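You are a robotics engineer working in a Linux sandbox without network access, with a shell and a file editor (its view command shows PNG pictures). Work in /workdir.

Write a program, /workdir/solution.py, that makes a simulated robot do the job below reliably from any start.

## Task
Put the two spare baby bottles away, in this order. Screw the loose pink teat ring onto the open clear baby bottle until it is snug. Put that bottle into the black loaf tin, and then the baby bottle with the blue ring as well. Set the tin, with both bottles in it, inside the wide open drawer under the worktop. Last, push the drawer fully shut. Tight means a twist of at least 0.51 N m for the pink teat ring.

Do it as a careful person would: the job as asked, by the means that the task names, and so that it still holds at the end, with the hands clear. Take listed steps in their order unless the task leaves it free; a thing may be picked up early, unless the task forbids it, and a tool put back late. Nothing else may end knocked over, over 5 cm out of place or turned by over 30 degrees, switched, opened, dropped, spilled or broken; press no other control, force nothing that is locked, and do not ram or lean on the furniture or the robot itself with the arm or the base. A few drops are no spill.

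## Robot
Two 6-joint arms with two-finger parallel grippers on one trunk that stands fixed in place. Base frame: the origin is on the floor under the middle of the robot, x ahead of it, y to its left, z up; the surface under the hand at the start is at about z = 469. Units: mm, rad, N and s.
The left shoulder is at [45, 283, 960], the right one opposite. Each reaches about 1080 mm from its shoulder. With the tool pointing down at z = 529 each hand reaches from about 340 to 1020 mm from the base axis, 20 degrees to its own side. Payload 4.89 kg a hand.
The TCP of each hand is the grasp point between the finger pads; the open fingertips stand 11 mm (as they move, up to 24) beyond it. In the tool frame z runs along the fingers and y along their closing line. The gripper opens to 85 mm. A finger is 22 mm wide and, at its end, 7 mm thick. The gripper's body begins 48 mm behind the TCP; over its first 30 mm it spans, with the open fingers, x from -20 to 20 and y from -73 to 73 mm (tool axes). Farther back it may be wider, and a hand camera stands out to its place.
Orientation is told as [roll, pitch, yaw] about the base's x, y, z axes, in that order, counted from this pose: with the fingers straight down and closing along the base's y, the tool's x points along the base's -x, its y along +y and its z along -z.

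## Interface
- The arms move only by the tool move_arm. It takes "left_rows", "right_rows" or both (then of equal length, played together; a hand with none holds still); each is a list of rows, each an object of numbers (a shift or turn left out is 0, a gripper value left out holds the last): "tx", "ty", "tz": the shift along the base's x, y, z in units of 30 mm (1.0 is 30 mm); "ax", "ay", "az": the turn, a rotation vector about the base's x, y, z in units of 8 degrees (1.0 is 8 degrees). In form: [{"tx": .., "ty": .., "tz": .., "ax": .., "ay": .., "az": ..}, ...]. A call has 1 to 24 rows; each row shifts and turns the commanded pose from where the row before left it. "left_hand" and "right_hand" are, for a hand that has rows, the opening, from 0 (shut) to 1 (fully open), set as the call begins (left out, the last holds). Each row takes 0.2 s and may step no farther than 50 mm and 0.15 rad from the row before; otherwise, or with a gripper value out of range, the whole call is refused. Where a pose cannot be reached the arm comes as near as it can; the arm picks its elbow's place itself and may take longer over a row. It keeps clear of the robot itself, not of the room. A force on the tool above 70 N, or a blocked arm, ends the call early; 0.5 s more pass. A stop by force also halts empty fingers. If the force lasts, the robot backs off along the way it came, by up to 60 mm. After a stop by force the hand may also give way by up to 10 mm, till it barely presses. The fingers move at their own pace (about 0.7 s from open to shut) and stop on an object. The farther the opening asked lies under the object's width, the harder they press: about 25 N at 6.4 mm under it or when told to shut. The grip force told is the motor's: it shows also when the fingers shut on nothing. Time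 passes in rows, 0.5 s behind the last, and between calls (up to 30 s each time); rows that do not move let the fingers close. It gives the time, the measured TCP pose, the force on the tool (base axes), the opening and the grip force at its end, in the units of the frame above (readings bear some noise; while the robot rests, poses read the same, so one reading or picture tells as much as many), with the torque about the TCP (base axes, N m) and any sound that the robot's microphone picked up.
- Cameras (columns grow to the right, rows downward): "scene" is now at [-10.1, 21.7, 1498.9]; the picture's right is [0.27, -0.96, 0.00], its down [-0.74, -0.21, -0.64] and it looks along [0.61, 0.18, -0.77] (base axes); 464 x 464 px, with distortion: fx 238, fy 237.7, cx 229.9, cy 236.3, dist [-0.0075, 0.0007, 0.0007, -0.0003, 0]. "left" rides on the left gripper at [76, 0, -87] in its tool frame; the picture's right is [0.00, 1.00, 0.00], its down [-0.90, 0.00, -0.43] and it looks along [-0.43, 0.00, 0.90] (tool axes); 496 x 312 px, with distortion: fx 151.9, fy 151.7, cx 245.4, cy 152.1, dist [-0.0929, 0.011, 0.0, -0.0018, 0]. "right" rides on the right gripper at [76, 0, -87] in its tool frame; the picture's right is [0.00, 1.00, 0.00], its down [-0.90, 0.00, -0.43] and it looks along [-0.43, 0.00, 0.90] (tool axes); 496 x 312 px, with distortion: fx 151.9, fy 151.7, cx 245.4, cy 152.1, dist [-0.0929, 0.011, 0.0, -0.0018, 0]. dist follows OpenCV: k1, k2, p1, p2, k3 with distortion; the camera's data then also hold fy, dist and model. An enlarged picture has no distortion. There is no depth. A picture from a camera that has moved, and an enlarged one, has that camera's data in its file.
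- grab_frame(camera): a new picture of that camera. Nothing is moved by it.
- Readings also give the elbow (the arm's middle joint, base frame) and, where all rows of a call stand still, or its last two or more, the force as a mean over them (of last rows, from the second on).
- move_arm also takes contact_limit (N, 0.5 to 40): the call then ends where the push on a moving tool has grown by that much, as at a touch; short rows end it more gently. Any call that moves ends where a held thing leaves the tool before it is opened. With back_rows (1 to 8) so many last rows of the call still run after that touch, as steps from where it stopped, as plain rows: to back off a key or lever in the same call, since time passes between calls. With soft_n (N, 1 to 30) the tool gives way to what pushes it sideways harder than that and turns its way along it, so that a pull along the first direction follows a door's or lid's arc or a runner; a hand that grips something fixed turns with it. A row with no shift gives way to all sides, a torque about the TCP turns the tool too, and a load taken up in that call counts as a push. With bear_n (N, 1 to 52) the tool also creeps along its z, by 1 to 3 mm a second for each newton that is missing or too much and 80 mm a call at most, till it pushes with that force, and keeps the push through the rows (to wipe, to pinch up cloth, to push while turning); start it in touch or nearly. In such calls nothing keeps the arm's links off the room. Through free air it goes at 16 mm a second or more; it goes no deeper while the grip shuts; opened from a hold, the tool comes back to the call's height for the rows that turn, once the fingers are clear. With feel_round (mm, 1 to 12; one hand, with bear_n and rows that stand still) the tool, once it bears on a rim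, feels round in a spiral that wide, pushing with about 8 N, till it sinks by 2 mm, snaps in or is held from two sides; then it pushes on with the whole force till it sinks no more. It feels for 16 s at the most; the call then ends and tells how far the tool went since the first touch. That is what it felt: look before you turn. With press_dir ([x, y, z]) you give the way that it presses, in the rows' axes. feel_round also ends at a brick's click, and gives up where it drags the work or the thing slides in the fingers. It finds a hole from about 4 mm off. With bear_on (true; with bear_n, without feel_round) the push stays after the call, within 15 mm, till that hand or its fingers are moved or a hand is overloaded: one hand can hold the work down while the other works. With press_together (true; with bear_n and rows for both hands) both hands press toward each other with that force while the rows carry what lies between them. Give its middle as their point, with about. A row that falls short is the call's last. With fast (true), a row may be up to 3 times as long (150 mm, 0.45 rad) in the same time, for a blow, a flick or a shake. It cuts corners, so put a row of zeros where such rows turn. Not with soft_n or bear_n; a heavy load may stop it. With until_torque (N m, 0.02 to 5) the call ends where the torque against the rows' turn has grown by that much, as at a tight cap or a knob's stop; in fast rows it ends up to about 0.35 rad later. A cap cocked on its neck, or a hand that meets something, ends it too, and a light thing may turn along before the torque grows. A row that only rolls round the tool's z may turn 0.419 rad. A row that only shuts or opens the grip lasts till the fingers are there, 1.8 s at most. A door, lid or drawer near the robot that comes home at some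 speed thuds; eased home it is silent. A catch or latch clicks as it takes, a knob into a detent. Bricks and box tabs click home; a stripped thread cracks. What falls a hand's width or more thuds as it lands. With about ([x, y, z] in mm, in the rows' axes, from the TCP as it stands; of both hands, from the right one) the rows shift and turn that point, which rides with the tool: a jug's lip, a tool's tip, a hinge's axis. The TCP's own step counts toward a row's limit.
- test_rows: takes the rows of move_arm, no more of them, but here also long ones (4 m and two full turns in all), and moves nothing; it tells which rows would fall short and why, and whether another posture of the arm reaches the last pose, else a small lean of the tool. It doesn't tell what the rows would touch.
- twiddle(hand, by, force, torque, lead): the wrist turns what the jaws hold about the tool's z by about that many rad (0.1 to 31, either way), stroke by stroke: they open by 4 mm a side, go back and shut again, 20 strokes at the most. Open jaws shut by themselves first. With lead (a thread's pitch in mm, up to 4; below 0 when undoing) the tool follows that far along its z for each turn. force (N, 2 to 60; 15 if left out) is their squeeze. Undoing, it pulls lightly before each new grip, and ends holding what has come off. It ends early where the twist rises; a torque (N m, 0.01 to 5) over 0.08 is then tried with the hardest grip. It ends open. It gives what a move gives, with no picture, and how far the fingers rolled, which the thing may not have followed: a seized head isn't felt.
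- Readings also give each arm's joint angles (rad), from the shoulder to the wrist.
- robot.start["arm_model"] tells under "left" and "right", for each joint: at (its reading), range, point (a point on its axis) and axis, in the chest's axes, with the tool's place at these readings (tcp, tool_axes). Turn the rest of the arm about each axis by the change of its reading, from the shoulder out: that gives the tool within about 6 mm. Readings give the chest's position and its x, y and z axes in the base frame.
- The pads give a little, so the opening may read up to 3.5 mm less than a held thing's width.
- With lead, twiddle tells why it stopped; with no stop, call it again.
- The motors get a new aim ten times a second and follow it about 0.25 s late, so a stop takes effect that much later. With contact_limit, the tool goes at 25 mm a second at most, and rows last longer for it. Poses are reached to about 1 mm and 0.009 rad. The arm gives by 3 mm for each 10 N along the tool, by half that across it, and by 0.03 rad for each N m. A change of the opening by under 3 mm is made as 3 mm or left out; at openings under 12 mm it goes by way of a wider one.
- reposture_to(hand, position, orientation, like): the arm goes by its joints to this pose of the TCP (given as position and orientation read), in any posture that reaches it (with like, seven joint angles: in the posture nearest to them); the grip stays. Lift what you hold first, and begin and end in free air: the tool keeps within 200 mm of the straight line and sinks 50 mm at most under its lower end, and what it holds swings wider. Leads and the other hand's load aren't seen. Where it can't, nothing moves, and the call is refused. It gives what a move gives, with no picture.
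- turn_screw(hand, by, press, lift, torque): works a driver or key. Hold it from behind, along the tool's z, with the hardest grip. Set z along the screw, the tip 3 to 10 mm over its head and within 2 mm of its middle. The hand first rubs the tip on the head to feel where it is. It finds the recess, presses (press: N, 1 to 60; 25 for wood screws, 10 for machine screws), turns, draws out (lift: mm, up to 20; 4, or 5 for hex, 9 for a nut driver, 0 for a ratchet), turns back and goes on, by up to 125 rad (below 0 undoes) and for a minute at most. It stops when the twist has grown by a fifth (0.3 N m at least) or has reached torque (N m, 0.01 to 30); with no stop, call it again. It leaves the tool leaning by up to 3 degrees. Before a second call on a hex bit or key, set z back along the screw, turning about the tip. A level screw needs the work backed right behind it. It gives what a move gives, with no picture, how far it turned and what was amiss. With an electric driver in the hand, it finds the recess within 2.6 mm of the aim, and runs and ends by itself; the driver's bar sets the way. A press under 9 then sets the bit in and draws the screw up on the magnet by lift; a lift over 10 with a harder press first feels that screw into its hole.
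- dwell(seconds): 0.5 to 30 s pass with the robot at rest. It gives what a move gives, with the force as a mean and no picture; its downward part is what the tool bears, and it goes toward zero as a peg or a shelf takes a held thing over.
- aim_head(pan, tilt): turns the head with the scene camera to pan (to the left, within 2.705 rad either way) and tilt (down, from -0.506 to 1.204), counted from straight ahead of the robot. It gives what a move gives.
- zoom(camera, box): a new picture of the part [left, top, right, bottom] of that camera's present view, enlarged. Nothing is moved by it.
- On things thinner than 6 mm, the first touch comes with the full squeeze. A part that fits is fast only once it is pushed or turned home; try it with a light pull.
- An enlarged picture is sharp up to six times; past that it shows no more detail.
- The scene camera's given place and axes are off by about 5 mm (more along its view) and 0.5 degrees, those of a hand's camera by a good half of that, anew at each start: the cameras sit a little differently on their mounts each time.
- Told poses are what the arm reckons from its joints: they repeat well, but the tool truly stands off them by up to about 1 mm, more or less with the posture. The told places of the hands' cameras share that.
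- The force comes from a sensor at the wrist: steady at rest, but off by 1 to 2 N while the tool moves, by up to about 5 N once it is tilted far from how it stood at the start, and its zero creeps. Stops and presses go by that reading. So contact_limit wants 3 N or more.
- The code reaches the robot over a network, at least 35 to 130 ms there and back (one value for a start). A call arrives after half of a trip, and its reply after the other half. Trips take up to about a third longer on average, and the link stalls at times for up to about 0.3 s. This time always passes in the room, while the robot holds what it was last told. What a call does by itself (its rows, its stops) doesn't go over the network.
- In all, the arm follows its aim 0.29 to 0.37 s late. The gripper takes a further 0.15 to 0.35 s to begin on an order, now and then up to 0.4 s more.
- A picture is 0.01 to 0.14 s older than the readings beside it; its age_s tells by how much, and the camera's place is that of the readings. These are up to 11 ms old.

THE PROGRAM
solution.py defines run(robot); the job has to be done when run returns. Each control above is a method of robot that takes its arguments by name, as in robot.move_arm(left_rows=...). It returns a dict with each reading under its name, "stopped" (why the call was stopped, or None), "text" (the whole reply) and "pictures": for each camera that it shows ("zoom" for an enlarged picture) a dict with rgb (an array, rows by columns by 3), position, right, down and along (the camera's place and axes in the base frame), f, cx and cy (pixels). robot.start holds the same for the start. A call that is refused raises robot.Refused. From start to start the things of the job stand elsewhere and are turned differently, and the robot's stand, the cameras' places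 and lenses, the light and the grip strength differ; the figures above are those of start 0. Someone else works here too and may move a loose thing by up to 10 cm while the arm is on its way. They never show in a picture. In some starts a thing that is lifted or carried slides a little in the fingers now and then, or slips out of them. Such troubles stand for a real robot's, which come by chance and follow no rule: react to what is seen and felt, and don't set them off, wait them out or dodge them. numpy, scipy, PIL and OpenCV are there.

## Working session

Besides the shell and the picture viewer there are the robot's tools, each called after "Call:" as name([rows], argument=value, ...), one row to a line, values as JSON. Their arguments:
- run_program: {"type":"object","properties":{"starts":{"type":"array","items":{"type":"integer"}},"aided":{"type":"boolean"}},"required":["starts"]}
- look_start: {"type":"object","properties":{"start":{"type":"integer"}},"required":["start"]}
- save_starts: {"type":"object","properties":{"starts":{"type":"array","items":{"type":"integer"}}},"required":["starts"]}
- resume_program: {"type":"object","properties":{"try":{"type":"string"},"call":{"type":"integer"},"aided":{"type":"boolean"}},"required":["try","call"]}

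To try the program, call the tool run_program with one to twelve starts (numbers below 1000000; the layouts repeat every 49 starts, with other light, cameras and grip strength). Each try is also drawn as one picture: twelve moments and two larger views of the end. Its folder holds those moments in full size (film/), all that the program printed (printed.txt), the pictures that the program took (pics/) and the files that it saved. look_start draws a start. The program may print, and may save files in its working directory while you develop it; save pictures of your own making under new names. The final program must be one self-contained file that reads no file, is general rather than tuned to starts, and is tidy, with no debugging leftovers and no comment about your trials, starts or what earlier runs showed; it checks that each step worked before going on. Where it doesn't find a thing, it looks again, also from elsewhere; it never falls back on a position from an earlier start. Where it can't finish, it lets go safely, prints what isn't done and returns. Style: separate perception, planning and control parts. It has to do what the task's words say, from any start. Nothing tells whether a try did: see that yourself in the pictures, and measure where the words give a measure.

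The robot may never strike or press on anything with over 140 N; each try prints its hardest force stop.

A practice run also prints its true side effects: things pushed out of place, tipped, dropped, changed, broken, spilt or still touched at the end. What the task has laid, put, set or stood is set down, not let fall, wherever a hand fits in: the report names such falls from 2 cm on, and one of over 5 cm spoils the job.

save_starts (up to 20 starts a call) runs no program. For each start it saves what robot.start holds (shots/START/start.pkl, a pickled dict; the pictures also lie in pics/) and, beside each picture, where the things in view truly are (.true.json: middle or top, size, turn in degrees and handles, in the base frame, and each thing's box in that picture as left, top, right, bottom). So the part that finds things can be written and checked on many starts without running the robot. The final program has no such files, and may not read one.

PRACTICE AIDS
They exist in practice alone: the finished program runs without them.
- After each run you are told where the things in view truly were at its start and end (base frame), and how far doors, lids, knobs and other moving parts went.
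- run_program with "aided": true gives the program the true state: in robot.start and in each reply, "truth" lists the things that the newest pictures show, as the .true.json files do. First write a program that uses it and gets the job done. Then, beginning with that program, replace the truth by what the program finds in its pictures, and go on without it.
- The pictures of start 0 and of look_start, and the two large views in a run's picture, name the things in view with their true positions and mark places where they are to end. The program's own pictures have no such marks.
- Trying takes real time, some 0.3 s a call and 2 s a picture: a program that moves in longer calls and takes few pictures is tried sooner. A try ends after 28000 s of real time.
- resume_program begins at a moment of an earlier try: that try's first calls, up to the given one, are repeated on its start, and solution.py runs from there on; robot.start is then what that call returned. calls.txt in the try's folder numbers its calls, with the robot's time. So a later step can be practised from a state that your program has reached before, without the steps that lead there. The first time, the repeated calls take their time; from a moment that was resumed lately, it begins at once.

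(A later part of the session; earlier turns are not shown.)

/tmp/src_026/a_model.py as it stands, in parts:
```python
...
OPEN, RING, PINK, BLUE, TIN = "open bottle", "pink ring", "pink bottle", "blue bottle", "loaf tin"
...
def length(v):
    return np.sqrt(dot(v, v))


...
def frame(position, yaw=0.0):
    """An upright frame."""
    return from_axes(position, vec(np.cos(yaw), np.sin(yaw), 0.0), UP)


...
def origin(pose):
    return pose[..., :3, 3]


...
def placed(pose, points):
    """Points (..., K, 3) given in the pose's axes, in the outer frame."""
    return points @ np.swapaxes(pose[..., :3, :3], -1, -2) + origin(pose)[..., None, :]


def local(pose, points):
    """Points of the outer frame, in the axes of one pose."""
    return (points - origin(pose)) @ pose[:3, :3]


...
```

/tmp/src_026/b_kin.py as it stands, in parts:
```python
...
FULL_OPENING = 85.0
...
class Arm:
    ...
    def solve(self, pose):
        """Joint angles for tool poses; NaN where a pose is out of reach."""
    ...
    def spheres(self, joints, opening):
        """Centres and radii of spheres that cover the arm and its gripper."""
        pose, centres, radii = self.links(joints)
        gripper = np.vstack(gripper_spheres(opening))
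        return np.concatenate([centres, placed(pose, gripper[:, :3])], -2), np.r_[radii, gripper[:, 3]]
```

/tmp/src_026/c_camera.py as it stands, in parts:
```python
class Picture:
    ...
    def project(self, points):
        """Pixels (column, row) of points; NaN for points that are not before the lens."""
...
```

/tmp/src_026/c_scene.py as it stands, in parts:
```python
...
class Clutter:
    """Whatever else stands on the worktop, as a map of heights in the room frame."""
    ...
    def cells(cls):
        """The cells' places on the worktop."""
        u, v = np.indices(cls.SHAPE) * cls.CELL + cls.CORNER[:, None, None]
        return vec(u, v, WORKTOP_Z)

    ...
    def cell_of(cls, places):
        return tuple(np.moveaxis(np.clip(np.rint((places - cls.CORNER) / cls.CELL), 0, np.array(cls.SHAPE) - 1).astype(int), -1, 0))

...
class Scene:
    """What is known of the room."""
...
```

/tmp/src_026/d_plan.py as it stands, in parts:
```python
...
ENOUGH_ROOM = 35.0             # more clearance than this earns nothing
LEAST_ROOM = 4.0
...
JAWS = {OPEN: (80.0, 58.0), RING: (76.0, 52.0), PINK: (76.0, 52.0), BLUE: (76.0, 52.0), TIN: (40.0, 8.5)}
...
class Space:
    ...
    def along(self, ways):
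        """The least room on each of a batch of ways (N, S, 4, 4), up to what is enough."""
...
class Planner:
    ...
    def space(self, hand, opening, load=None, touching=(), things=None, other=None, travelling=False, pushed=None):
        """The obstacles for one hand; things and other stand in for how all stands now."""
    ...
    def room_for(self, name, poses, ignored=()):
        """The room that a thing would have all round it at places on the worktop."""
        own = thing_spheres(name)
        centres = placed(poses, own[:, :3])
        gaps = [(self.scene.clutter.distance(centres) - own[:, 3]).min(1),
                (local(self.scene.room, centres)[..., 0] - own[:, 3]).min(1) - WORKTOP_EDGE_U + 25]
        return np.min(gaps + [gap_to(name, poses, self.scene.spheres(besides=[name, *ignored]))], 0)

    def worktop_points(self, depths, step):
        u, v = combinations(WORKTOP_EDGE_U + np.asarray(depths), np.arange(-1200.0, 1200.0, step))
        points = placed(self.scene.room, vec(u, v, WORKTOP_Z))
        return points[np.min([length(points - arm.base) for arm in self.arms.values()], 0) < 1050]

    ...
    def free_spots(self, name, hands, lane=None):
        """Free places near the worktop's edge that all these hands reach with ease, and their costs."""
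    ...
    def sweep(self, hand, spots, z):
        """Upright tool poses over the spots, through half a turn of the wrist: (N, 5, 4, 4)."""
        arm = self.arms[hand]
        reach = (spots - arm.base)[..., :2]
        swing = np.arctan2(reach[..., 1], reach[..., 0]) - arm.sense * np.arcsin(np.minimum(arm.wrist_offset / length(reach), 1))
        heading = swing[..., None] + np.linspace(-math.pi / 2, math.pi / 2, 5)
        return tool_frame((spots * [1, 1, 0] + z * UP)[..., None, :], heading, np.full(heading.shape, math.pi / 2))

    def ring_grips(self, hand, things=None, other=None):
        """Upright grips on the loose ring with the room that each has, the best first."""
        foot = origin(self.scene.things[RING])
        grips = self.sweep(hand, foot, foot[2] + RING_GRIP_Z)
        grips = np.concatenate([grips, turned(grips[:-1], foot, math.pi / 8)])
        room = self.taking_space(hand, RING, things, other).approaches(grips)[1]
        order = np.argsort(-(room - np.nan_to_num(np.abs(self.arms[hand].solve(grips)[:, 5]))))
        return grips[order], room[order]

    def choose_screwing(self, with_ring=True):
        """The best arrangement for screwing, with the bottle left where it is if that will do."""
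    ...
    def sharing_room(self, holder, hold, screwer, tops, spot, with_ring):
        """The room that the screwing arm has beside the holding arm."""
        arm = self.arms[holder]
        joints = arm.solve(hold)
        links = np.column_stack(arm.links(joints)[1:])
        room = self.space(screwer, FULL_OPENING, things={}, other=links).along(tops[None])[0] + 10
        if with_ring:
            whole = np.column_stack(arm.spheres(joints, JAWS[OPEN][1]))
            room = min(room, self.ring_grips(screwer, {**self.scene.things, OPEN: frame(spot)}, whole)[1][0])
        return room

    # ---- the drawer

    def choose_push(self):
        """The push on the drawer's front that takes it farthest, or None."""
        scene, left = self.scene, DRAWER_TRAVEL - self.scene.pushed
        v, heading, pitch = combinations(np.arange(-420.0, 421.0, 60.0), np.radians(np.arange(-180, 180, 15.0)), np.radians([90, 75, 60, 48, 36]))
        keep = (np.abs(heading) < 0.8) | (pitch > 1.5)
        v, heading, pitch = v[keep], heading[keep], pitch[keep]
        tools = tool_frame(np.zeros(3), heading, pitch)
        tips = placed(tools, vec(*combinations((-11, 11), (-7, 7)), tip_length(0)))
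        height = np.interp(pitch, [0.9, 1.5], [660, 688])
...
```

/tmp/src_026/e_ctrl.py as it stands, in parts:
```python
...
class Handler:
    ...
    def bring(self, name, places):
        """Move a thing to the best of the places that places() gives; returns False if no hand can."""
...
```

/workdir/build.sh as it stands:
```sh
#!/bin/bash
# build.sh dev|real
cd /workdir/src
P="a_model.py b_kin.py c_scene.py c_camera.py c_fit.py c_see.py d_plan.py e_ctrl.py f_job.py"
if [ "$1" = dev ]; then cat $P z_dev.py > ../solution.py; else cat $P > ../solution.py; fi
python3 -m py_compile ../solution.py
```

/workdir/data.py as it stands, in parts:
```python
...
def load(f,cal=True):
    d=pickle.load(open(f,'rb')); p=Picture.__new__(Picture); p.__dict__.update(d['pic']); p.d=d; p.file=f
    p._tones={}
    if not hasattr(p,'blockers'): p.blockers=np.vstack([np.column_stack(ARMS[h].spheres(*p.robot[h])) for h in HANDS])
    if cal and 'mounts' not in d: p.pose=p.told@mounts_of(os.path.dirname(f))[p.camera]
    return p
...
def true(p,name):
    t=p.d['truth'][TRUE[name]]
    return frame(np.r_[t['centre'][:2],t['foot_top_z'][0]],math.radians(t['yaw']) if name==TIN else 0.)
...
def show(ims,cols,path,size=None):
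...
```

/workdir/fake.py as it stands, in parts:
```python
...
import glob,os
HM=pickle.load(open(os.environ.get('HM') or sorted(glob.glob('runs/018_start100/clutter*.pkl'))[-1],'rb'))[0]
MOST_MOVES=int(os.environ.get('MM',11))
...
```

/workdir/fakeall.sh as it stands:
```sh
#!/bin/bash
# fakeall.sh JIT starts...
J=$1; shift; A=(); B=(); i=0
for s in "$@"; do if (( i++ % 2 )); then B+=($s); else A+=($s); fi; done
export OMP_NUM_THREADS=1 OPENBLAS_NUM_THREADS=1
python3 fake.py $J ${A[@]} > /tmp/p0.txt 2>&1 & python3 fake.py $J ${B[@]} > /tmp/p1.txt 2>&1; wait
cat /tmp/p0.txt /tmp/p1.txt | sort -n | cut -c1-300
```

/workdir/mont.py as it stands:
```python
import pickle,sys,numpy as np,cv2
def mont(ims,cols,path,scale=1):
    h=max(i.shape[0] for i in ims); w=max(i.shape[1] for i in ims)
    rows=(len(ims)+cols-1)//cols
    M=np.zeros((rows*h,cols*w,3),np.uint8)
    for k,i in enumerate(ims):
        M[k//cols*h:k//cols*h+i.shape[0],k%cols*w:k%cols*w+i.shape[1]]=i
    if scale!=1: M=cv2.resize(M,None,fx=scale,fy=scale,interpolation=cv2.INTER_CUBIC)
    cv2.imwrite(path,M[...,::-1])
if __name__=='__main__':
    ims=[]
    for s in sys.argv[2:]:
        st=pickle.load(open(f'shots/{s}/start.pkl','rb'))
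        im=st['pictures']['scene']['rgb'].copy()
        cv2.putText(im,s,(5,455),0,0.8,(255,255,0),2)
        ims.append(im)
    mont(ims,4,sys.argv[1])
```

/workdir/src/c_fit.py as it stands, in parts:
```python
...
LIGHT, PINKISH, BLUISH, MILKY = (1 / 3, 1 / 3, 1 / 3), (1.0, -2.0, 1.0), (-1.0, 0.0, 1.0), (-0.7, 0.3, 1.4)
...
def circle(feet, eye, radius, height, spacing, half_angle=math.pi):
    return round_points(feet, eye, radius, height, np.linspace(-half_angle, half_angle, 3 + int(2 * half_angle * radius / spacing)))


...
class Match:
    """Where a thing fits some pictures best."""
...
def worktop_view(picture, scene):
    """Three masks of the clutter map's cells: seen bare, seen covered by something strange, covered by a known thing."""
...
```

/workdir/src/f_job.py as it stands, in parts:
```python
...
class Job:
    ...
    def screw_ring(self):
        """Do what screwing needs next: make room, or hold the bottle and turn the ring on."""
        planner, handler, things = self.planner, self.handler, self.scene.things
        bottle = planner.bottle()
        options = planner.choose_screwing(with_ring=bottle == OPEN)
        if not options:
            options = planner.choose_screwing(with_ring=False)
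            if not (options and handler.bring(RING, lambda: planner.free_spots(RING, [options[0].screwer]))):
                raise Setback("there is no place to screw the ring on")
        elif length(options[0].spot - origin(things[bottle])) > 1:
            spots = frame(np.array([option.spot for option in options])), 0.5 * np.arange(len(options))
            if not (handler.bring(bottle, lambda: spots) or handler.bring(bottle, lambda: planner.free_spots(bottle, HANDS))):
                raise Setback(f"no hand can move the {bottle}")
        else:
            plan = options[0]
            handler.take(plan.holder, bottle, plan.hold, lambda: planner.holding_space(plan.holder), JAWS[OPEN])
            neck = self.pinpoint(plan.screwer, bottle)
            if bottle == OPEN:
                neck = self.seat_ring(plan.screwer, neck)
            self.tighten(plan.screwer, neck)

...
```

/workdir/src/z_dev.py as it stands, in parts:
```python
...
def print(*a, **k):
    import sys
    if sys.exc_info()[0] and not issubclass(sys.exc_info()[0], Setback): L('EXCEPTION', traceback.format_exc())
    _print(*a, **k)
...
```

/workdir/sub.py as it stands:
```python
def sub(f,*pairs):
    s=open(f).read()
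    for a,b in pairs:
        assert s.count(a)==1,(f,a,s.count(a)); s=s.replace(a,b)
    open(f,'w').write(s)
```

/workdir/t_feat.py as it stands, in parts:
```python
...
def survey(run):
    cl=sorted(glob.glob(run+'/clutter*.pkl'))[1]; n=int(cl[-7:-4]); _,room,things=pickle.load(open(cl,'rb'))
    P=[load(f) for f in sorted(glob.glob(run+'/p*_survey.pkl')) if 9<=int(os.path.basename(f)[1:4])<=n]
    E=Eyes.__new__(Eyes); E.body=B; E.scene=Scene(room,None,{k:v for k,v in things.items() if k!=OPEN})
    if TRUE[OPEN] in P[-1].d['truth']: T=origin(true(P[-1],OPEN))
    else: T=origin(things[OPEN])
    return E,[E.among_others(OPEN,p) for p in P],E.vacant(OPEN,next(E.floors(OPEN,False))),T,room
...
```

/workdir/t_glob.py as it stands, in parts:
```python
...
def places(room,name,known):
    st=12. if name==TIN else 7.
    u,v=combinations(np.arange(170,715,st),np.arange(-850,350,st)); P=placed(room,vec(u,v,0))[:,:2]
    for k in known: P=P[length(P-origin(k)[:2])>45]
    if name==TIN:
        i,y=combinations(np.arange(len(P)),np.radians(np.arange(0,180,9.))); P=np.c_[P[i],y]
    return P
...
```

```bash
cd /workdir; python3 - <<'E'
from sub import sub
sub('src/d_plan.py',
("""        foot = origin(self.scene.things[RING])
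        grips = self.sweep(""","""        foot = origin((things or self.scene.things)[RING])
        grips = self.sweep("""),
("""        arm = self.arms[holder]
        joints = arm.solve(hold)
        links = np.column_stack(arm.links(joints)[1:])
        room = self.space(screwer, FULL_OPENING, things={}, other=links).along(tops[None])[0] + 10
        if with_ring:
            whole = np.column_stack(arm.spheres(joints, JAWS[OPEN][1]))
            room = min(room, self.ring_grips(screwer, {**self.scene.things, OPEN: frame(spot)}, whole)[1][0])
        return room
""","""        arm = self.arms[holder]
        links = np.column_stack(arm.links(arm.solve(hold))[1:])
        room = self.space(screwer, FULL_OPENING, things={}, other=links).along(tops[None])[0] + 10
        return min(room, self.fetching_room(holder, hold, screwer, {OPEN: frame(spot)})) if with_ring else room

    def fetching_room(self, holder, hold, screwer, moved):
        \"\"\"The room that the screwing hand has to fetch the ring while the bottle is held, with some things moved.\"\"\"
        arm = self.arms[holder]
        holding = np.column_stack(arm.spheres(arm.solve(hold), JAWS[OPEN][1]))
        return self.ring_grips(screwer, {**self.scene.things, **moved}, holding)[1][0]

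    def ring_spots(self, plan):
        \"\"\"Free places from which the ring can be fetched for this way of screwing, and their costs.\"\"\"
        spots = frame(self.worktop_points((45, 70, 100, 130), 30.0))
        spots = spots[(self.room_for(RING, spots) > 35) & (length(origin(spots) - plan.spot) < 450)]
        room = np.array([self.fetching_room(plan.holder, plan.hold, plan.screwer, {OPEN: frame(plan.spot), RING: spot}) for spot in spots])
        cost = ENOUGH_ROOM - room + 0.03 * length(origin(spots) - origin(self.scene.things[RING]))
        return spots[room > 3 * LEAST_ROOM], cost[room > 3 * LEAST_ROOM]
"""))
sub('src/f_job.py',
("""            options = planner.choose_screwing(with_ring=False)
            if not (options and handler.bring(RING, lambda: planner.free_spots(RING, [options[0].screwer]))):
""","""            places = [planner.ring_spots(option) for option in planner.choose_screwing(with_ring=False)[:1]]
            if not (places and handler.bring(RING, lambda: places[0])):
"""))
E
OMP_NUM_THREADS=1 python3 t_22.py 22 ; OMP_NUM_THREADS=1 timeout 500 ./fakeall.sh 0 22 36
```

```text
Ll Lr pr:rp70r35 ob:rp35r35 ob:rp25r35 pr:lp90r35 | Not done
{'left': array([-50., 575., 960.]), 'right': array([-644.,  -19.,  960.])}
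22 41s T403 c157 Ll Lr pr:rp70r35 ob:rp35r35 ob:rp25r35 pr:lp90r35 lt:lp39r14 pb:lp60r35 bb:rp30r35 lt:lp77r20 | Done
36 44s T258 c89 Ll Lr pr:rp70r35 ob:rp35r31 ob:rp25r35 pr:lp90r35 Ll Lr Ll Lr | Setback: no hand can draw the tin near / Setback: no hand can draw the tin near / Setback: no hand can draw the tin near / Setback: no hand can draw the tin near / Setback: no hand can draw the tin near / Setback: no hanchoose True 0 7s {'loaf tin': [564.0, -167.0], 'blue bottle': [257.0, -537.0], 'pink ring': [230.0, 60.0], 'open bottle': [368.0, -100.0]} []
choose False 8 0s {'loaf tin': [564.0, -167.0], 'blue bottle': [257.0, -537.0], 'pink ring': [230.0, 60.0], 'open bottle': [368.0, -100.0]} [('right', [211.0, -75.0], 40), ('right', [211.0, -75.0], 50), ('right', [211.0, -75.0], 30), ('right', [211.0, -50.0], 40)]
choose True 8 1s {'loaf tin': [564.0, -167.0], 'blue bottle': [257.0, -537.0], 'pink ring': [191.0, 240.0], 'open bottle': [368.0, -100.0]} [('right', [231.0, -0.0], 50), ('right', [231.0, -0.0], 40), ('right', [231.0, -0.0], 60), ('right', [231.0, -25.0], 40)]
choose True 8 1s {'loaf tin': [564.0, -167.0], 'blue bottle': [257.0, -537.0], 'pink ring': [191.0, 240.0], 'open bottle': [231.0, 0.0]} [('right', [231.0, 0.0], 50), ('right', [231.0, 0.0], 40), ('right', [231.0, 0.0], 60), ('right', [231.0, 0.0], 30)]
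```

```bash
cd /workdir; cat > t_hm.py <<'E'
from data import *
ims=[]
for f in ['runs/018_start100']+['runs/'+r for r in '023_start120 026_start316 026_start365 023_start134 026_start330 026_start379 025_start283'.split()]:
    fs=sorted(glob.glob(f+'/clutter*.pkl')); c=fs[-1] if '018' in f else fs[1]
    h,room,things=pickle.load(open(c,'rb')); im=cv2.applyColorMap(np.uint8(h*.6),cv2.COLORMAP_INFERNO)[...,::-1].copy()
    for n,p in things.items():
        i,j=Clutter.cell_of(local(room,origin(p))[:2]); cv2.circle(im,(int(j),int(i)),5,(0,255,0),1)
    a=Clutter.cell_of(np.array([365.,1])); b=Clutter.cell_of(np.array([576.,269])); cv2.rectangle(im,(int(a[1]),int(a[0])),(int(b[1]),int(b[0])),(0,255,255),1)
    j0=int(Clutter.cell_of(np.array([365.,-400]))[1]); im=cv2.resize(im[:,j0:j0+220],None,fx=2,fy=2,interpolation=cv2.INTER_NEAREST); cv2.putText(im,f[5:],(3,12),0,.45,(255,255,0)); ims.append(im); print(c)
show(ims,3,'a.png')
E
OMP_NUM_THREADS=1 python3 t_hm.py; cat src/c_scene.py | sed -n 1,50p
```

```text
runs/018_start100/clutter011.pkl
runs/023_start120/clutter011.pkl
runs/026_start316/clutter011.pkl
runs/026_start365/clutter011.pkl
runs/023_start134/clutter011.pkl
runs/026_start330/clutter011.pkl
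runs/026_start379/clutter011.pkl
runs/025_start283/clutter015.pkl
# ======================================================================================
# Perception
# ======================================================================================

def thing_spheres(name):
    """Spheres [x, y, z, radius] that cover a thing, in its own frame."""
    if name == TIN:
        x, y = np.array(TIN_HALF) - 8
        rim = [(a, b, 63, 8) for a in np.linspace(-x, x, 7) for b in (-y, y)]
        rim += [(a, b, 63, 8) for a in (-x, x) for b in (-y / 3, y / 3)]
        return np.array(rim + [(a, b, 27, 30) for a in np.linspace(-85, 85, 5) for b in (-25, 25)], float)
    body = [(28, 31), (50, 30), (75, 30), (89, 24)]
    stack = {OPEN: body, RING: [(18, 27), (41, 10)]}.get(name, body + [(108, 26), (141, 12)])
    return np.array([(0, 0, z, radius) for z, radius in stack], float)


def moved_spheres(pose, spheres):
    return np.c_[placed(pose, spheres[:, :3]), spheres[:, 3]]


class Clutter:
    """Whatever else stands on the worktop, as a map of heights in the room frame."""

    CELL, STOREY, TALLEST = 5.0, 10.0, 400.0
    CORNER = np.array([WORKTOP_EDGE_U - 200, -1500.0])
    SHAPE = (160, 520)

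    def __init__(self, room, heights):
        self.room, self.heights = room, heights
        levels = np.arange(0.0, self.TALLEST + 200, self.STOREY, dtype=np.float32)
        self.gaps = np.full(self.SHAPE + levels.shape, 1000.0, np.float32)
        for height in np.unique(heights[heights > 0]):
            beside = cv2.distanceTransform(np.uint8(heights < height), cv2.DIST_L2, 5) * self.CELL
            np.minimum(self.gaps, np.hypot(beside[..., None], np.maximum(levels - np.float32(height), 0)), out=self.gaps)

    @classmethod
    def cells(cls):
        """The cells' places on the worktop."""
        u, v = np.indices(cls.SHAPE) * cls.CELL + cls.CORNER[:, None, None]
        return vec(u, v, WORKTOP_Z)

    @classmethod
    def cell_of(cls, places):
        return tuple(np.moveaxis(np.clip(np.rint((places - cls.CORNER) / cls.CELL), 0, np.array(cls.SHAPE) - 1).astype(int), -1, 0))

    def distance(self, points):
        high = points[..., 2] - WORKTOP_Z
        level = np.clip(np.rint(high / self.STOREY), 0, self.gaps.shape[2] - 1).astype(int)
        return np.hypot(self.gaps[self.cell_of(local(self.room, points)[..., :2]) + (level,)], np.minimum(high, 0))
```

View /workdir/view/a.png

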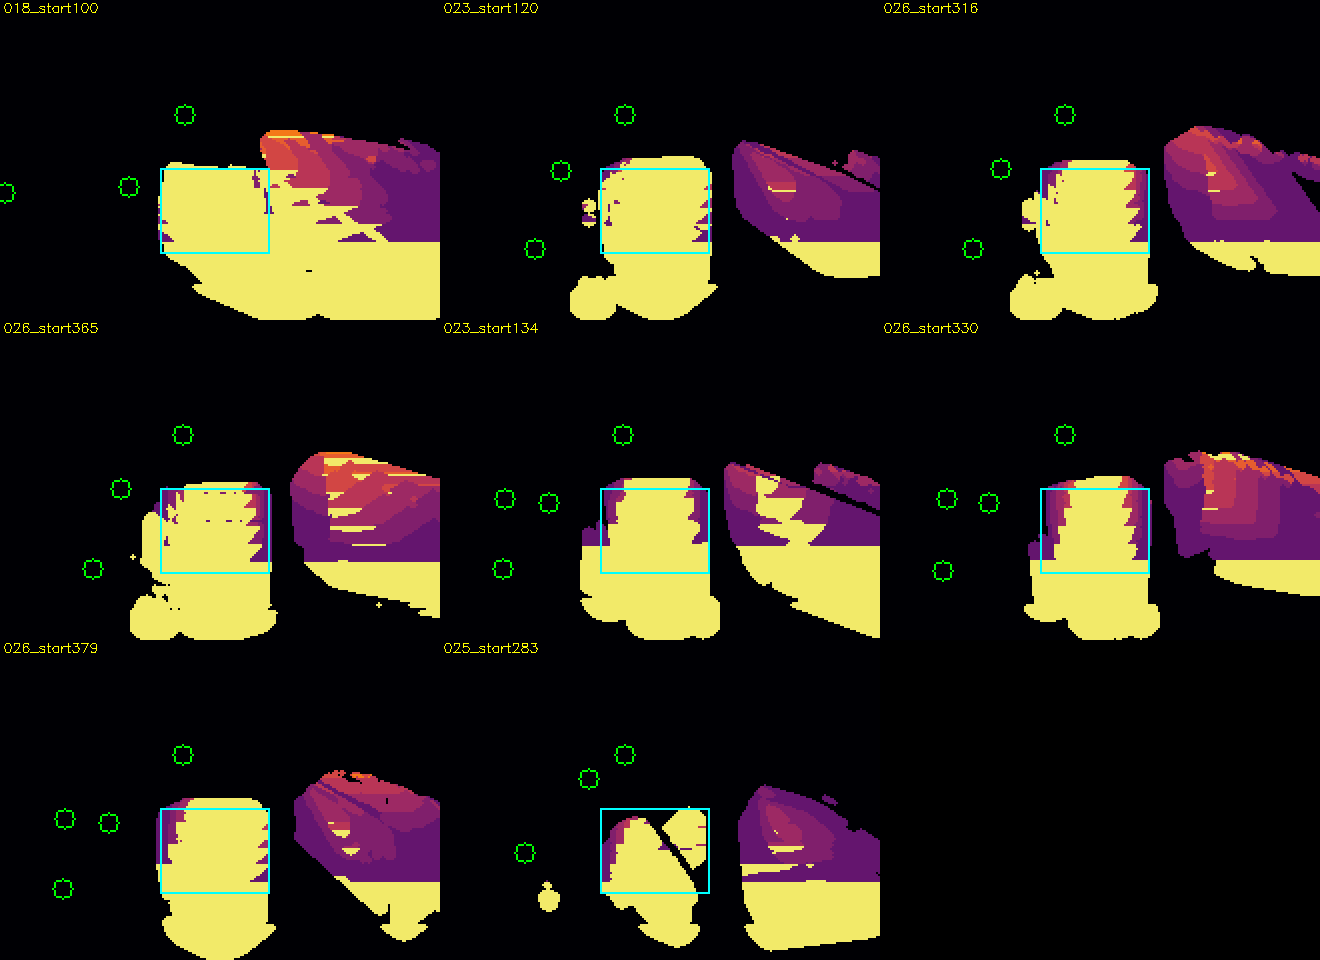

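```bash
cd /workdir; cat > t_cov.py <<'E'
from data import *
c=Clutter.cells(); foot=(c[...,0]>370)&(c[...,0]<570)&(c[...,1]>6)&(c[...,1]<264)
for run in sorted(glob.glob('runs/02[3-9]_*')+glob.glob('runs/03*')):
    o=[]
    for f in sorted(glob.glob(run+'/clutter*.pkl')):
        h,room,things=pickle.load(open(f,'rb')); d=cv2.distanceTransform(np.uint8(h==0),cv2.DIST_L2,5)*5
        o.append(f'{f[-7:-4]}:{d[foot].max():.0f}')
    print(run[5:],*o,end=' | ')
E
OMP_NUM_THREADS=1 python3 t_cov.py; python3 - <<'E'
import json
j=json.load(open('/workdir/shots/22/pics/000_scene.true.json'))
for t in j['things']: print(t['name'],t.get('size'))
E
```

```text
023_start120 007:0 011:0 | 023_start134 007:0 011:7 | 023_start150 007:10 011:5 | 023_start153 007:32 013:21 | 023_start164 007:0 011:48 | 023_start168 007:31 011:5 042:0 062:0 | 023_start181 007:10 011:36 | 023_start184 007:0 011:5 | 023_start187 007:0 011:10 | 023_start192 007:5 011:5 | 024_start204 007:27 011:0 | 024_start205 007:27 011:5 | 024_start206 007:21 011:22 | 024_start207 007:36 011:5 | 024_start209 007:22 011:0 029:0 | 024_start210 007:18 011:7 | 024_start211 007:0 011:10 022:20 | 024_start212 007:11 011:0 | 024_start215 007:28 011:5 | 024_start216 007:35 011:15 | 024_start220 007:11 011:0 | 024_start221 007:43 011:0 | 025_start271 007:27 011:0 | 025_start272 007:38 011:0 | 025_start273 007:31 011:18 | 025_start274 007:5 011:5 | 025_start275 007:0 011:0 022:0 | 025_start276 007:42 011:0 | 025_start278 007:29 011:10 | 025_start283 007:0 015:46 | 025_start284 007:32 011:0 | 025_start286 007:36 011:11 | 025_start287 007:0 013:14 | 025_start288 007:10 011:5 | 026_start315 007:0 011:0 | 026_start316 007:0 011:0 | 026_start330 007:0 011:10 | 026_start331 007:20 011:0 | 026_start338 007:0 011:0 | 026_start340 007:14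 011:0 | 026_start341 007:5 011:5 | 026_start342 007:0 015:5 024:7 033:11 041:7 | 026_start364 007:22 011:0 | 026_start365 007:0 011:0 | 026_start379 007:0 011:0 | 026_start389 007:0 011:5 | pink baby bottle [60.0, 60.0, 112.0]
chilled milk bottle [60.0, 60.0, 112.0]
loaf tin [250.0, 130.0, 70.0]
wide middle drawer inside [910.0, 448.0]
wide middle drawer None
pink teat ring [52.0, 51.0, 51.0]
banana None
wire fruit stand [268.0, 211.0, 394.0]
banana None
```

```bash
cd /workdir; cat > t_hm2.py <<'E'
from data import *
ims=[]
for r in sys.argv[1:]:
    run=glob.glob(f'runs/02[3-9]_start{r}')[0]
    cl=sorted(glob.glob(run+'/clutter*.pkl'))[1]; n=int(cl[-7:-4]); h,room,things=pickle.load(open(cl,'rb'))
    P=[load(f) for f in sorted(glob.glob(run+'/p*_survey.pkl')) if 9<=int(os.path.basename(f)[1:4])<=n]
    S=Scene(room,None,things); j0=int(Clutter.cell_of(np.array([365.,-200]))[1]); i0=int(Clutter.cell_of(np.array([200.,0]))[0])
    def fin(im):
        im=np.ascontiguousarray(im); a=Clutter.cell_of(np.array([365.,1])); b=Clutter.cell_of(np.array([576.,269])); cv2.rectangle(im,(int(a[1]),int(a[0])),(int(b[1]),int(b[0])),(0,255,255),1)
        return cv2.resize(im[i0:i0+100,j0:j0+110],None,fx=1.7,fy=1.7,interpolation=cv2.INTER_NEAREST)
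    row=[fin(cv2.applyColorMap(np.uint8(h*.6),cv2.COLORMAP_INFERNO)[...,::-1])]; cv2.putText(row[0],r,(3,12),0,.45,(255,255,0))
    for p in P:
        b,s,c=worktop_view(p,S); px=np.nan_to_num(p.project(placed(room,Clutter.cells())).astype(np.float32)); im=cv2.remap(p.rgb,px,None,cv2.INTER_LINEAR).astype(float)
        im[b]*=[.7,1.1,.7]; im[s]*=[1.2,.8,.8]; row.append(fin(np.uint8(im.clip(0,255))))
    ims+=row+[np.zeros_like(row[0])]*(8-len(row))
show(ims,8,'a.png')
E
OMP_NUM_THREADS=1 python3 t_hm2.py 164 181 283 153 206 273
```

```text
(no output)
```

View /workdir/view/a.png

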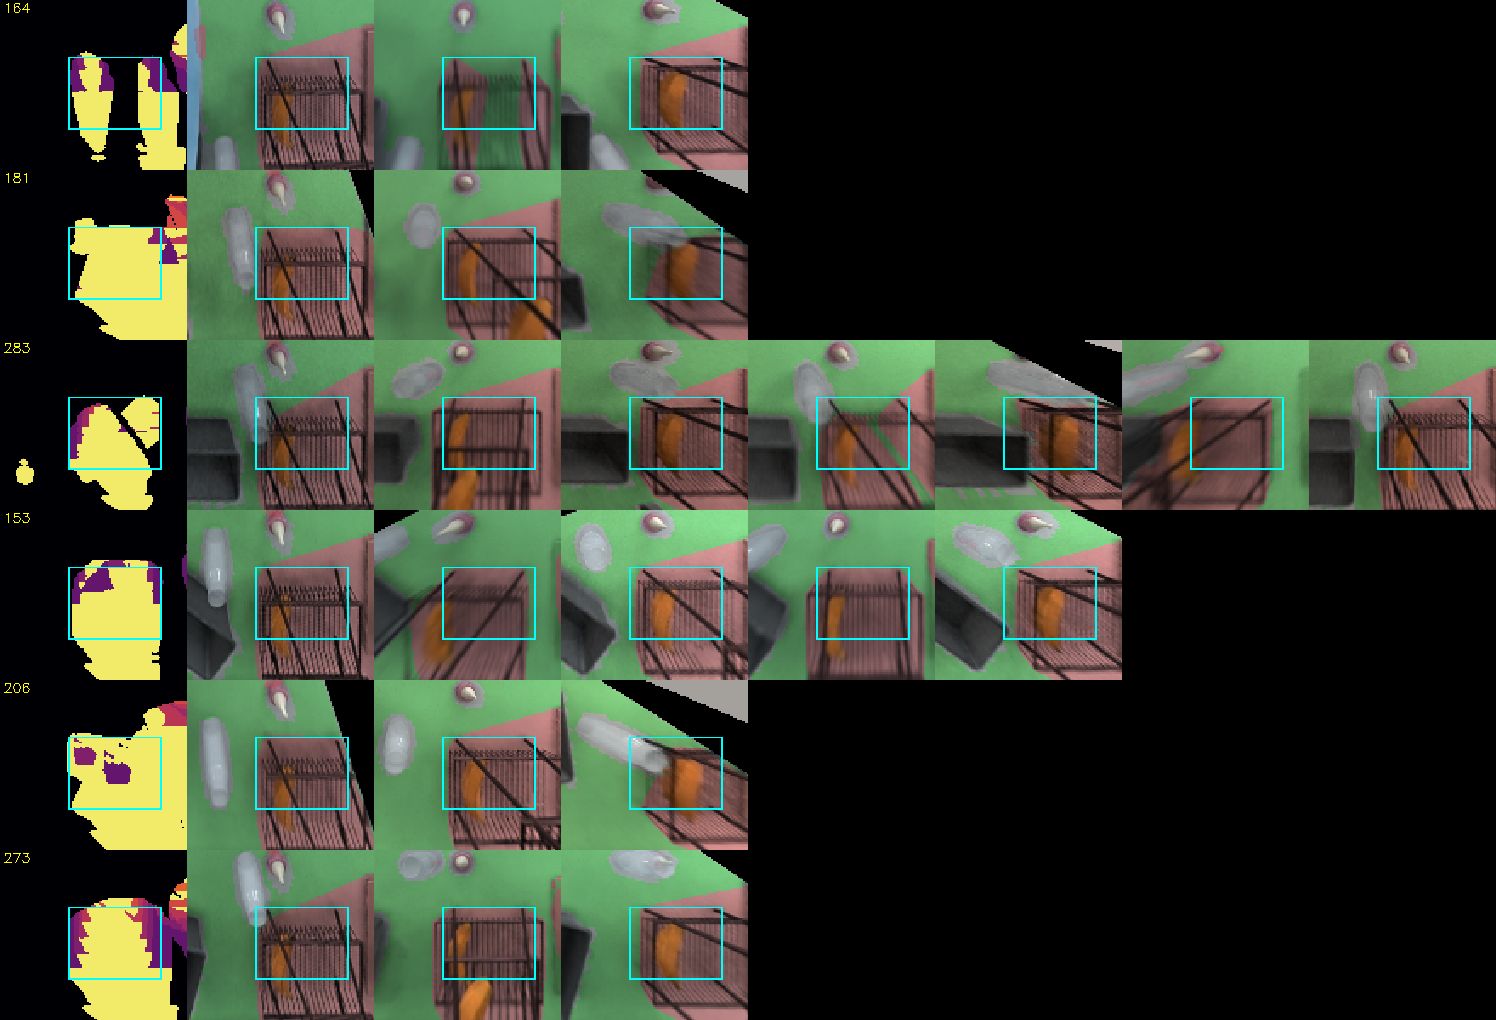

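```bash
cd /workdir; sed -i "s#sorted(glob.glob('runs/018_start100/clutter\*.pkl'))\[-1\]#'runs/026_start330/clutter011.pkl'#" fake.py; ./build.sh dev
(./fakeall.sh 0 $(seq 0 48) > /tmp/fake_all.txt 2>&1); grep -vc "| Done" /tmp/fake_all.txt; grep -v "| Done" /tmp/fake_all.txt; grep -E "^(22|36|5|17) " /tmp/fake_all.txt
```

```text
0
5 21s T332 c126 Ll Lr ob:rp55r31 ob:lp25r34 pr:rp90r35 pb:rp45r35 bb:rp75r35 lt:rp77r20 | Done
17 38s T366 c145 Ll Lr ob:rp55r25 ob:lp25r32 pr:rp90r31 lt:rp65r32 pb:rp45r35 bb:rp60r35 lt:rp77r20 | Done
22 29s T400 c156 Ll Lr ob:rp35r35 ob:rp25r35 pr:lp90r25 pb:lp90r35 lt:lp47r13 pb:lp60r35 bb:rp30r35 lt:lp77r20 | Done
36 19s T402 c158 Ll Lr ob:rp35r31 ob:rp25r35 pr:lp90r25 bb:lp60r35 lt:lp46r5 pb:lp60r35 bb:rp45r35 lt:lp77r20 | Done
```

Call:
run_program(starts=[342,283,391,401,421,434,440,414], aided=true)

```text
start 342: the program ran to its end; ended at 463 s after 198 calls; force stops 0; side effects: none; picture: runs/027_start342/film.png
truly, at the start (base frame, mm): pink baby bottle middle [724.0, 101.0, 966.0], turned -52.0 degrees; loaf tin top [920.0, 25.0, 914.0], turned 42.0 degrees; chilled milk bottle middle [996.0, -224.0, 966.0], turned 71.0 degrees; loaf tin middle [920.0, 25.0, 945.0], turned 42.0 degrees; wide middle drawer inside top [540.0, 180.0, 469.0], turned -90.0 degrees; wide middle drawer middle [473.0, 180.0, 519.0], slid to 420.0 (shut 0.0, open 420.0); pink teat ring middle [770.0, 240.0, 935.0], turned -90.0 degrees
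truly, at the end (base frame, mm): pink baby bottle middle [961.0, 143.0, 529.0], turned -117.0 degrees; chilled milk bottle middle [844.0, 194.0, 529.0], turned 13.0 degrees; loaf tin middle [906.0, 175.0, 504.0], turned -16.0 degrees; wide middle drawer middle [893.0, 180.0, 519.0], slid to -0.0 (shut 0.0, open 420.0)
truly, parts that move: wide middle drawer slides from 0 (shut) to 420 (open) mm: 420 at the start, -0 to 420 on the way, -0 at the end; steriliser lid turns from 0 (shut) to 88 (open) degrees: -0 at the start, -0 to -0 on the way, -0 at the end; steriliser start button slides from 0 (shut) to 3 (open) mm: -0 at the start, -0 to -0 on the way, -0 at the end; wide top drawer slides from 0 (shut) to 420 (open) mm: 0 at the start, 0 to 0 on the way, 0 at the end
Done.
clock 463 cpu 71 pics 62

start 283: the program ran to its end; ended at 457 s after 216 calls; force stops 0; side effects: none; picture: runs/027_start283/film.png
truly, at the start (base frame, mm): pink baby bottle middle [832.0, 200.0, 966.0], turned -162.0 degrees; loaf tin top [1011.0, 41.0, 914.0], turned 89.0 degrees; chilled milk bottle middle [880.0, -225.0, 966.0], turned -69.0 degrees; loaf tin middle [1011.0, 41.0, 945.0], turned 89.0 degrees; wide middle drawer inside top [540.0, 230.0, 469.0], turned -90.0 degrees; wide middle drawer middle [473.0, 230.0, 519.0], slid to 420.0 (shut 0.0, open 420.0); pink teat ring middle [770.0, 290.0, 935.0], turned -90.0 degrees
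truly, at the end (base frame, mm): pink baby bottle middle [843.0, 226.0, 529.0], turned -106.0 degrees; chilled milk bottle middle [967.0, 223.0, 529.0], turned -9.0 degrees; loaf tin middle [906.0, 228.0, 504.0], turned 180.0 degrees; wide middle drawer middle [893.0, 230.0, 519.0], slid to -0.0 (shut 0.0, open 420.0)
truly, parts that move: wide middle drawer slides from 0 (shut) to 420 (open) mm: 420 at the start, -0 to 420 on the way, -0 at the end; wide top drawer slides from 0 (shut) to 420 (open) mm: 0 at the start, 0 to 0 on the way, 0 at the end
Done.
clock 457 cpu 63 pics 69

start 391: the program ran to its end; ended at 490 s after 211 calls; force stops 0; side effects: none; picture: runs/027_start391/film.png
truly, at the start (base frame, mm): pink baby bottle middle [724.0, 101.0, 966.0], turned -52.0 degrees; loaf tin top [920.0, 25.0, 914.0], turned 42.0 degrees; chilled milk bottle middle [996.0, -224.0, 966.0], turned 71.0 degrees; loaf tin middle [920.0, 25.0, 945.0], turned 42.0 degrees; wide middle drawer inside top [540.0, 180.0, 469.0], turned -90.0 degrees; wide middle drawer middle [473.0, 180.0, 519.0], slid to 420.0 (shut 0.0, open 420.0); pink teat ring middle [770.0, 240.0, 935.0], turned -90.0 degrees
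truly, at the end (base frame, mm): pink baby bottle middle [724.0, 100.0, 966.0], turned -47.0 degrees; loaf tin top [920.0, 25.0, 914.0], turned 42.0 degrees; chilled milk bottle middle [996.0, -224.0, 966.0], turned 71.0 degrees; loaf tin middle [920.0, 25.0, 945.0], turned 42.0 degrees; wide middle drawer inside top [540.0, 180.0, 469.0], turned -90.0 degrees; wide middle drawer middle [473.0, 180.0, 519.0], slid to 420.0 (shut 0.0, open 420.0)
truly, parts that move: wide middle drawer slides from 0 (shut) to 420 (open) mm: 420 at the start, 420 to 420 on the way, 420 at the end; wide top drawer slides from 0 (shut) to 420 (open) mm: 0 at the start, 0 to 0 on the way, 0 at the end; steriliser start button slides from 0 (shut) to 3 (open) mm: -0 at the start, -0 to -0 on the way, -0 at the end; steriliser lid turns from 0 (shut) to 88 (open) degrees: -0 at the start, -0 to -0 on the way, -0 at the end
Setback: the pink ring slipped out of the fingers
Setback: the ring did not run tight on the thread
Setback: the pink bottle is not to be seen at its place
Setback: not found: pink bottle
Setback: not found: pink ring
Setback: not found: pink bottle
Not done: screw the pink ring on; put the pink bottle into the tin; put the blue bottle into the tin; set the tin in the drawer; push the drawer shut
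clock 490 cpu 80 pics 74

start 401: the program ran to its end; ended at 399 s after 184 calls; force stops 0; side effects: none; picture: runs/027_start401/film.png
truly, at the start (base frame, mm): pink baby bottle middle [735.0, 20.0, 966.0], turned 125.0 degrees; chilled milk bottle middle [811.0, -310.0, 966.0], turned 131.0 degrees; loaf tin middle [990.0, -191.0, 945.0], turned 84.0 degrees; wide middle drawer inside top [540.0, 180.0, 469.0], turned -90.0 degrees; wide middle drawer middle [473.0, 180.0, 519.0], slid to 420.0 (shut 0.0, open 420.0)
truly, at the end (base frame, mm): pink baby bottle middle [977.0, 116.0, 529.0], turned 118.0 degrees; chilled milk bottle middle [975.0, 242.0, 529.0], turned 137.0 degrees; loaf tin middle [980.0, 180.0, 504.0], turned 90.0 degrees; wide middle drawer middle [893.0, 180.0, 519.0], slid to -0.0 (shut 0.0, open 420.0)
truly, parts that move: wide middle drawer slides from 0 (shut) to 420 (open) mm: 420 at the start, -0 to 420 on the way, -0 at the end; wide top drawer slides from 0 (shut) to 420 (open) mm: 0 at the start, 0 to 0 on the way, 0 at the end
Done.
clock 399 cpu 44 pics 58

start 421: the program ran to its end; ended at 527 s after 230 calls; force stops 0; side effects: none; picture: runs/027_start421/film.png
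truly, at the start (base frame, mm): pink baby bottle middle [717.0, 82.0, 966.0], turned -43.0 degrees; chilled milk bottle middle [744.0, -317.0, 966.0], turned 47.0 degrees; loaf tin middle [1061.0, -186.0, 945.0], turned -70.0 degrees; wide middle drawer inside top [540.0, 130.0, 469.0], turned -90.0 degrees; wide middle drawer middle [473.0, 130.0, 519.0], slid to 420.0 (shut 0.0, open 420.0); blue teat ring middle [744.0, -317.0, 1037.0], turned 47.0 degrees; pink teat ring middle [770.0, 190.0, 935.0], turned -90.0 degrees
truly, at the end (base frame, mm): pink baby bottle middle [841.0, 130.0, 529.0], turned 25.0 degrees; chilled milk bottle middle [967.0, 130.0, 529.0], turned 116.0 degrees; loaf tin middle [906.0, 130.0, 504.0], turned 0.0 degrees; wide middle drawer middle [893.0, 130.0, 519.0], slid to -0.0 (shut 0.0, open 420.0)
truly, parts that move: wide middle drawer slides from 0 (shut) to 420 (open) mm: 420 at the start, -0 to 420 on the way, -0 at the end; wide top drawer slides from 0 (shut) to 420 (open) mm: 0 at the start, 0 to 0 on the way, 0 at the end
Setback: the open bottle is not where it was
Done.
clock 527 cpu 81 pics 76

start 434: the program ran to its end; ended at 407 s after 184 calls; force stops 0; side effects: none; picture: runs/027_start434/film.png
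truly, at the start (base frame, mm): pink baby bottle middle [737.0, 11.0, 966.0], turned -152.0 degrees; chilled milk bottle middle [860.0, -282.0, 966.0], turned 22.0 degrees; loaf tin middle [945.0, 57.0, 945.0], turned 75.0 degrees; wide middle drawer inside top [540.0, 230.0, 469.0], turned -90.0 degrees; wide middle drawer middle [473.0, 230.0, 519.0], slid to 420.0 (shut 0.0, open 420.0); pink teat ring middle [770.0, 290.0, 935.0], turned -90.0 degrees
truly, at the end (base frame, mm): pink baby bottle middle [968.0, 215.0, 529.0], turned 119.0 degrees; chilled milk bottle middle [844.0, 237.0, 529.0], turned -68.0 degrees; loaf tin middle [905.0, 228.0, 504.0], turned -15.0 degrees; wide middle drawer middle [893.0, 230.0, 519.0], slid to -0.0 (shut 0.0, open 420.0)
truly, parts that move: wide middle drawer slides from 0 (shut) to 420 (open) mm: 420 at the start, -0 to 420 on the way, -0 at the end; wide top drawer slides from 0 (shut) to 420 (open) mm: 0 at the start, 0 to 0 on the way, 0 at the end
Done.
clock 407 cpu 46 pics 58

start 440: the program ran to its end; ended at 408 s after 185 calls; force stops 0; side effects: none; picture: runs/027_start440/film.png
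truly, at the start (base frame, mm): pink baby bottle middle [724.0, 101.0, 966.0], turned -52.0 degrees; loaf tin top [920.0, 25.0, 914.0], turned 42.0 degrees; chilled milk bottle middle [996.0, -224.0, 966.0], turned 71.0 degrees; loaf tin middle [920.0, 25.0, 945.0], turned 42.0 degrees; wide middle drawer inside top [540.0, 180.0, 469.0], turned -90.0 degrees; wide middle drawer middle [473.0, 180.0, 519.0], slid to 420.0 (shut 0.0, open 420.0); pink teat ring middle [770.0, 240.0, 935.0], turned -90.0 degrees
truly, at the end (base frame, mm): pink baby bottle middle [954.0, 161.0, 529.0], turned -125.0 degrees; chilled milk bottle middle [845.0, 195.0, 529.0], turned 14.0 degrees; loaf tin middle [899.0, 178.0, 504.0], turned -15.0 degrees; wide middle drawer middle [893.0, 180.0, 519.0], slid to -0.0 (shut 0.0, open 420.0)
truly, parts that move: wide middle drawer slides from 0 (shut) to 420 (open) mm: 420 at the start, -0 to 420 on the way, -0 at the end; wide top drawer slides from 0 (shut) to 420 (open) mm: 0 at the start, 0 to 0 on the way, 0 at the end
Done.
clock 408 cpu 47 pics 58

start 414: the program ran to its end; ended at 1322 s after 706 calls; force stops 0; side effects: none; picture: runs/027_start414/film.png
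truly, at the start (base frame, mm): pink baby bottle middle [833.0, 239.0, 966.0], turned 68.0 degrees; chilled milk bottle middle [1064.0, -149.0, 966.0], turned 52.0 degrees; loaf tin middle [1019.0, 330.0, 945.0], turned 100.0 degrees; wide middle drawer inside top [502.0, 49.0, 469.0], turned -45.0 degrees; wide middle drawer middle [455.0, 2.0, 519.0], slid to 420.0 (shut 0.0, open 420.0); pink teat ring middle [622.0, 255.0, 935.0], turned -45.0 degrees; banana middle [758.0, 451.0, 1087.0]; wire fruit stand middle [739.0, 477.0, 1106.0], turned -45.0 degrees; banana middle [786.0, 416.0, 956.0]; orange stacking cup middle [463.0, 682.0, 1000.0], turned -45.0 degrees; orange stacking cup middle [463.0, 682.0, 978.0], turned -45.0 degrees; orange stacking cup middle [463.0, 682.0, 957.0], turned -45.0 degrees
truly, at the end (base frame, mm): pink baby bottle middle [788.0, 84.0, 966.0], turned 66.0 degrees; chilled milk bottle middle [1064.0, -149.0, 966.0], turned 52.0 degrees; loaf tin middle [1019.0, 330.0, 945.0], turned 100.0 degrees; wide middle drawer inside top [502.0, 49.0, 469.0], turned -45.0 degrees; wide middle drawer middle [455.0, 2.0, 519.0], slid to 420.0 (shut 0.0, open 420.0); banana middle [758.0, 451.0, 1087.0]; wire fruit stand middle [739.0, 477.0, 1106.0], turned -45.0 degrees; pink teat ring middle [672.0, 219.0, 935.0], turned -49.0 degrees; banana middle [786.0, 416.0, 956.0]; orange stacking cup middle [463.0, 682.0, 1000.0], turned -45.0 degrees; orange stacking cup middle [463.0, 682.0, 978.0], turned -45.0 degrees; orange stacking cup middle [463.0, 682.0, 957.0], turned -45.0 degrees
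truly, parts that move: wide middle drawer slides from 0 (shut) to 420 (open) mm: 420 at the start, 420 to 420 on the way, 420 at the end; wide top drawer slides from 0 (shut) to 420 (open) mm: 0 at the start, 0 to 0 on the way, 0 at the end; steriliser start button slides from 0 (shut) to 3 (open) mm: -0 at the start, -0 to -0 on the way, -0 at the end; steriliser lid turns from 0 (shut) to 88 (open) degrees: -0 at the start, -0 to -0 on the way, -0 at the end
Setback: the top of the open bottle is not to be made out
Setback: the top of the open bottle is not to be made out
Setback: the top of the open bottle is not to be made out
Setback: the top of the open bottle is not to be made out
Setback: the top of the open bottle is not to be made out
Setback: the top of the open bottle is not to be made out
Setback: the top of the open bottle is not to be made out
Setback: the top of the open bottle is not to be made out
Setback: the top of the open bottle is not to be made out
Setback: the top of the open bottle is not to be made out
Setback: the ring has slid in the fingers
Setback: the ring has slid in the fingers
Setback: the top of the open bottle is not to be made out
Setback: the top of the open bottle is not to be made out
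Not done: screw the pink ring on; put the pink bottle into the tin; put the blue bottle into the tin; set the tin in the drawer; push the drawer shut
clock 1322 cpu 172 pics 218
```

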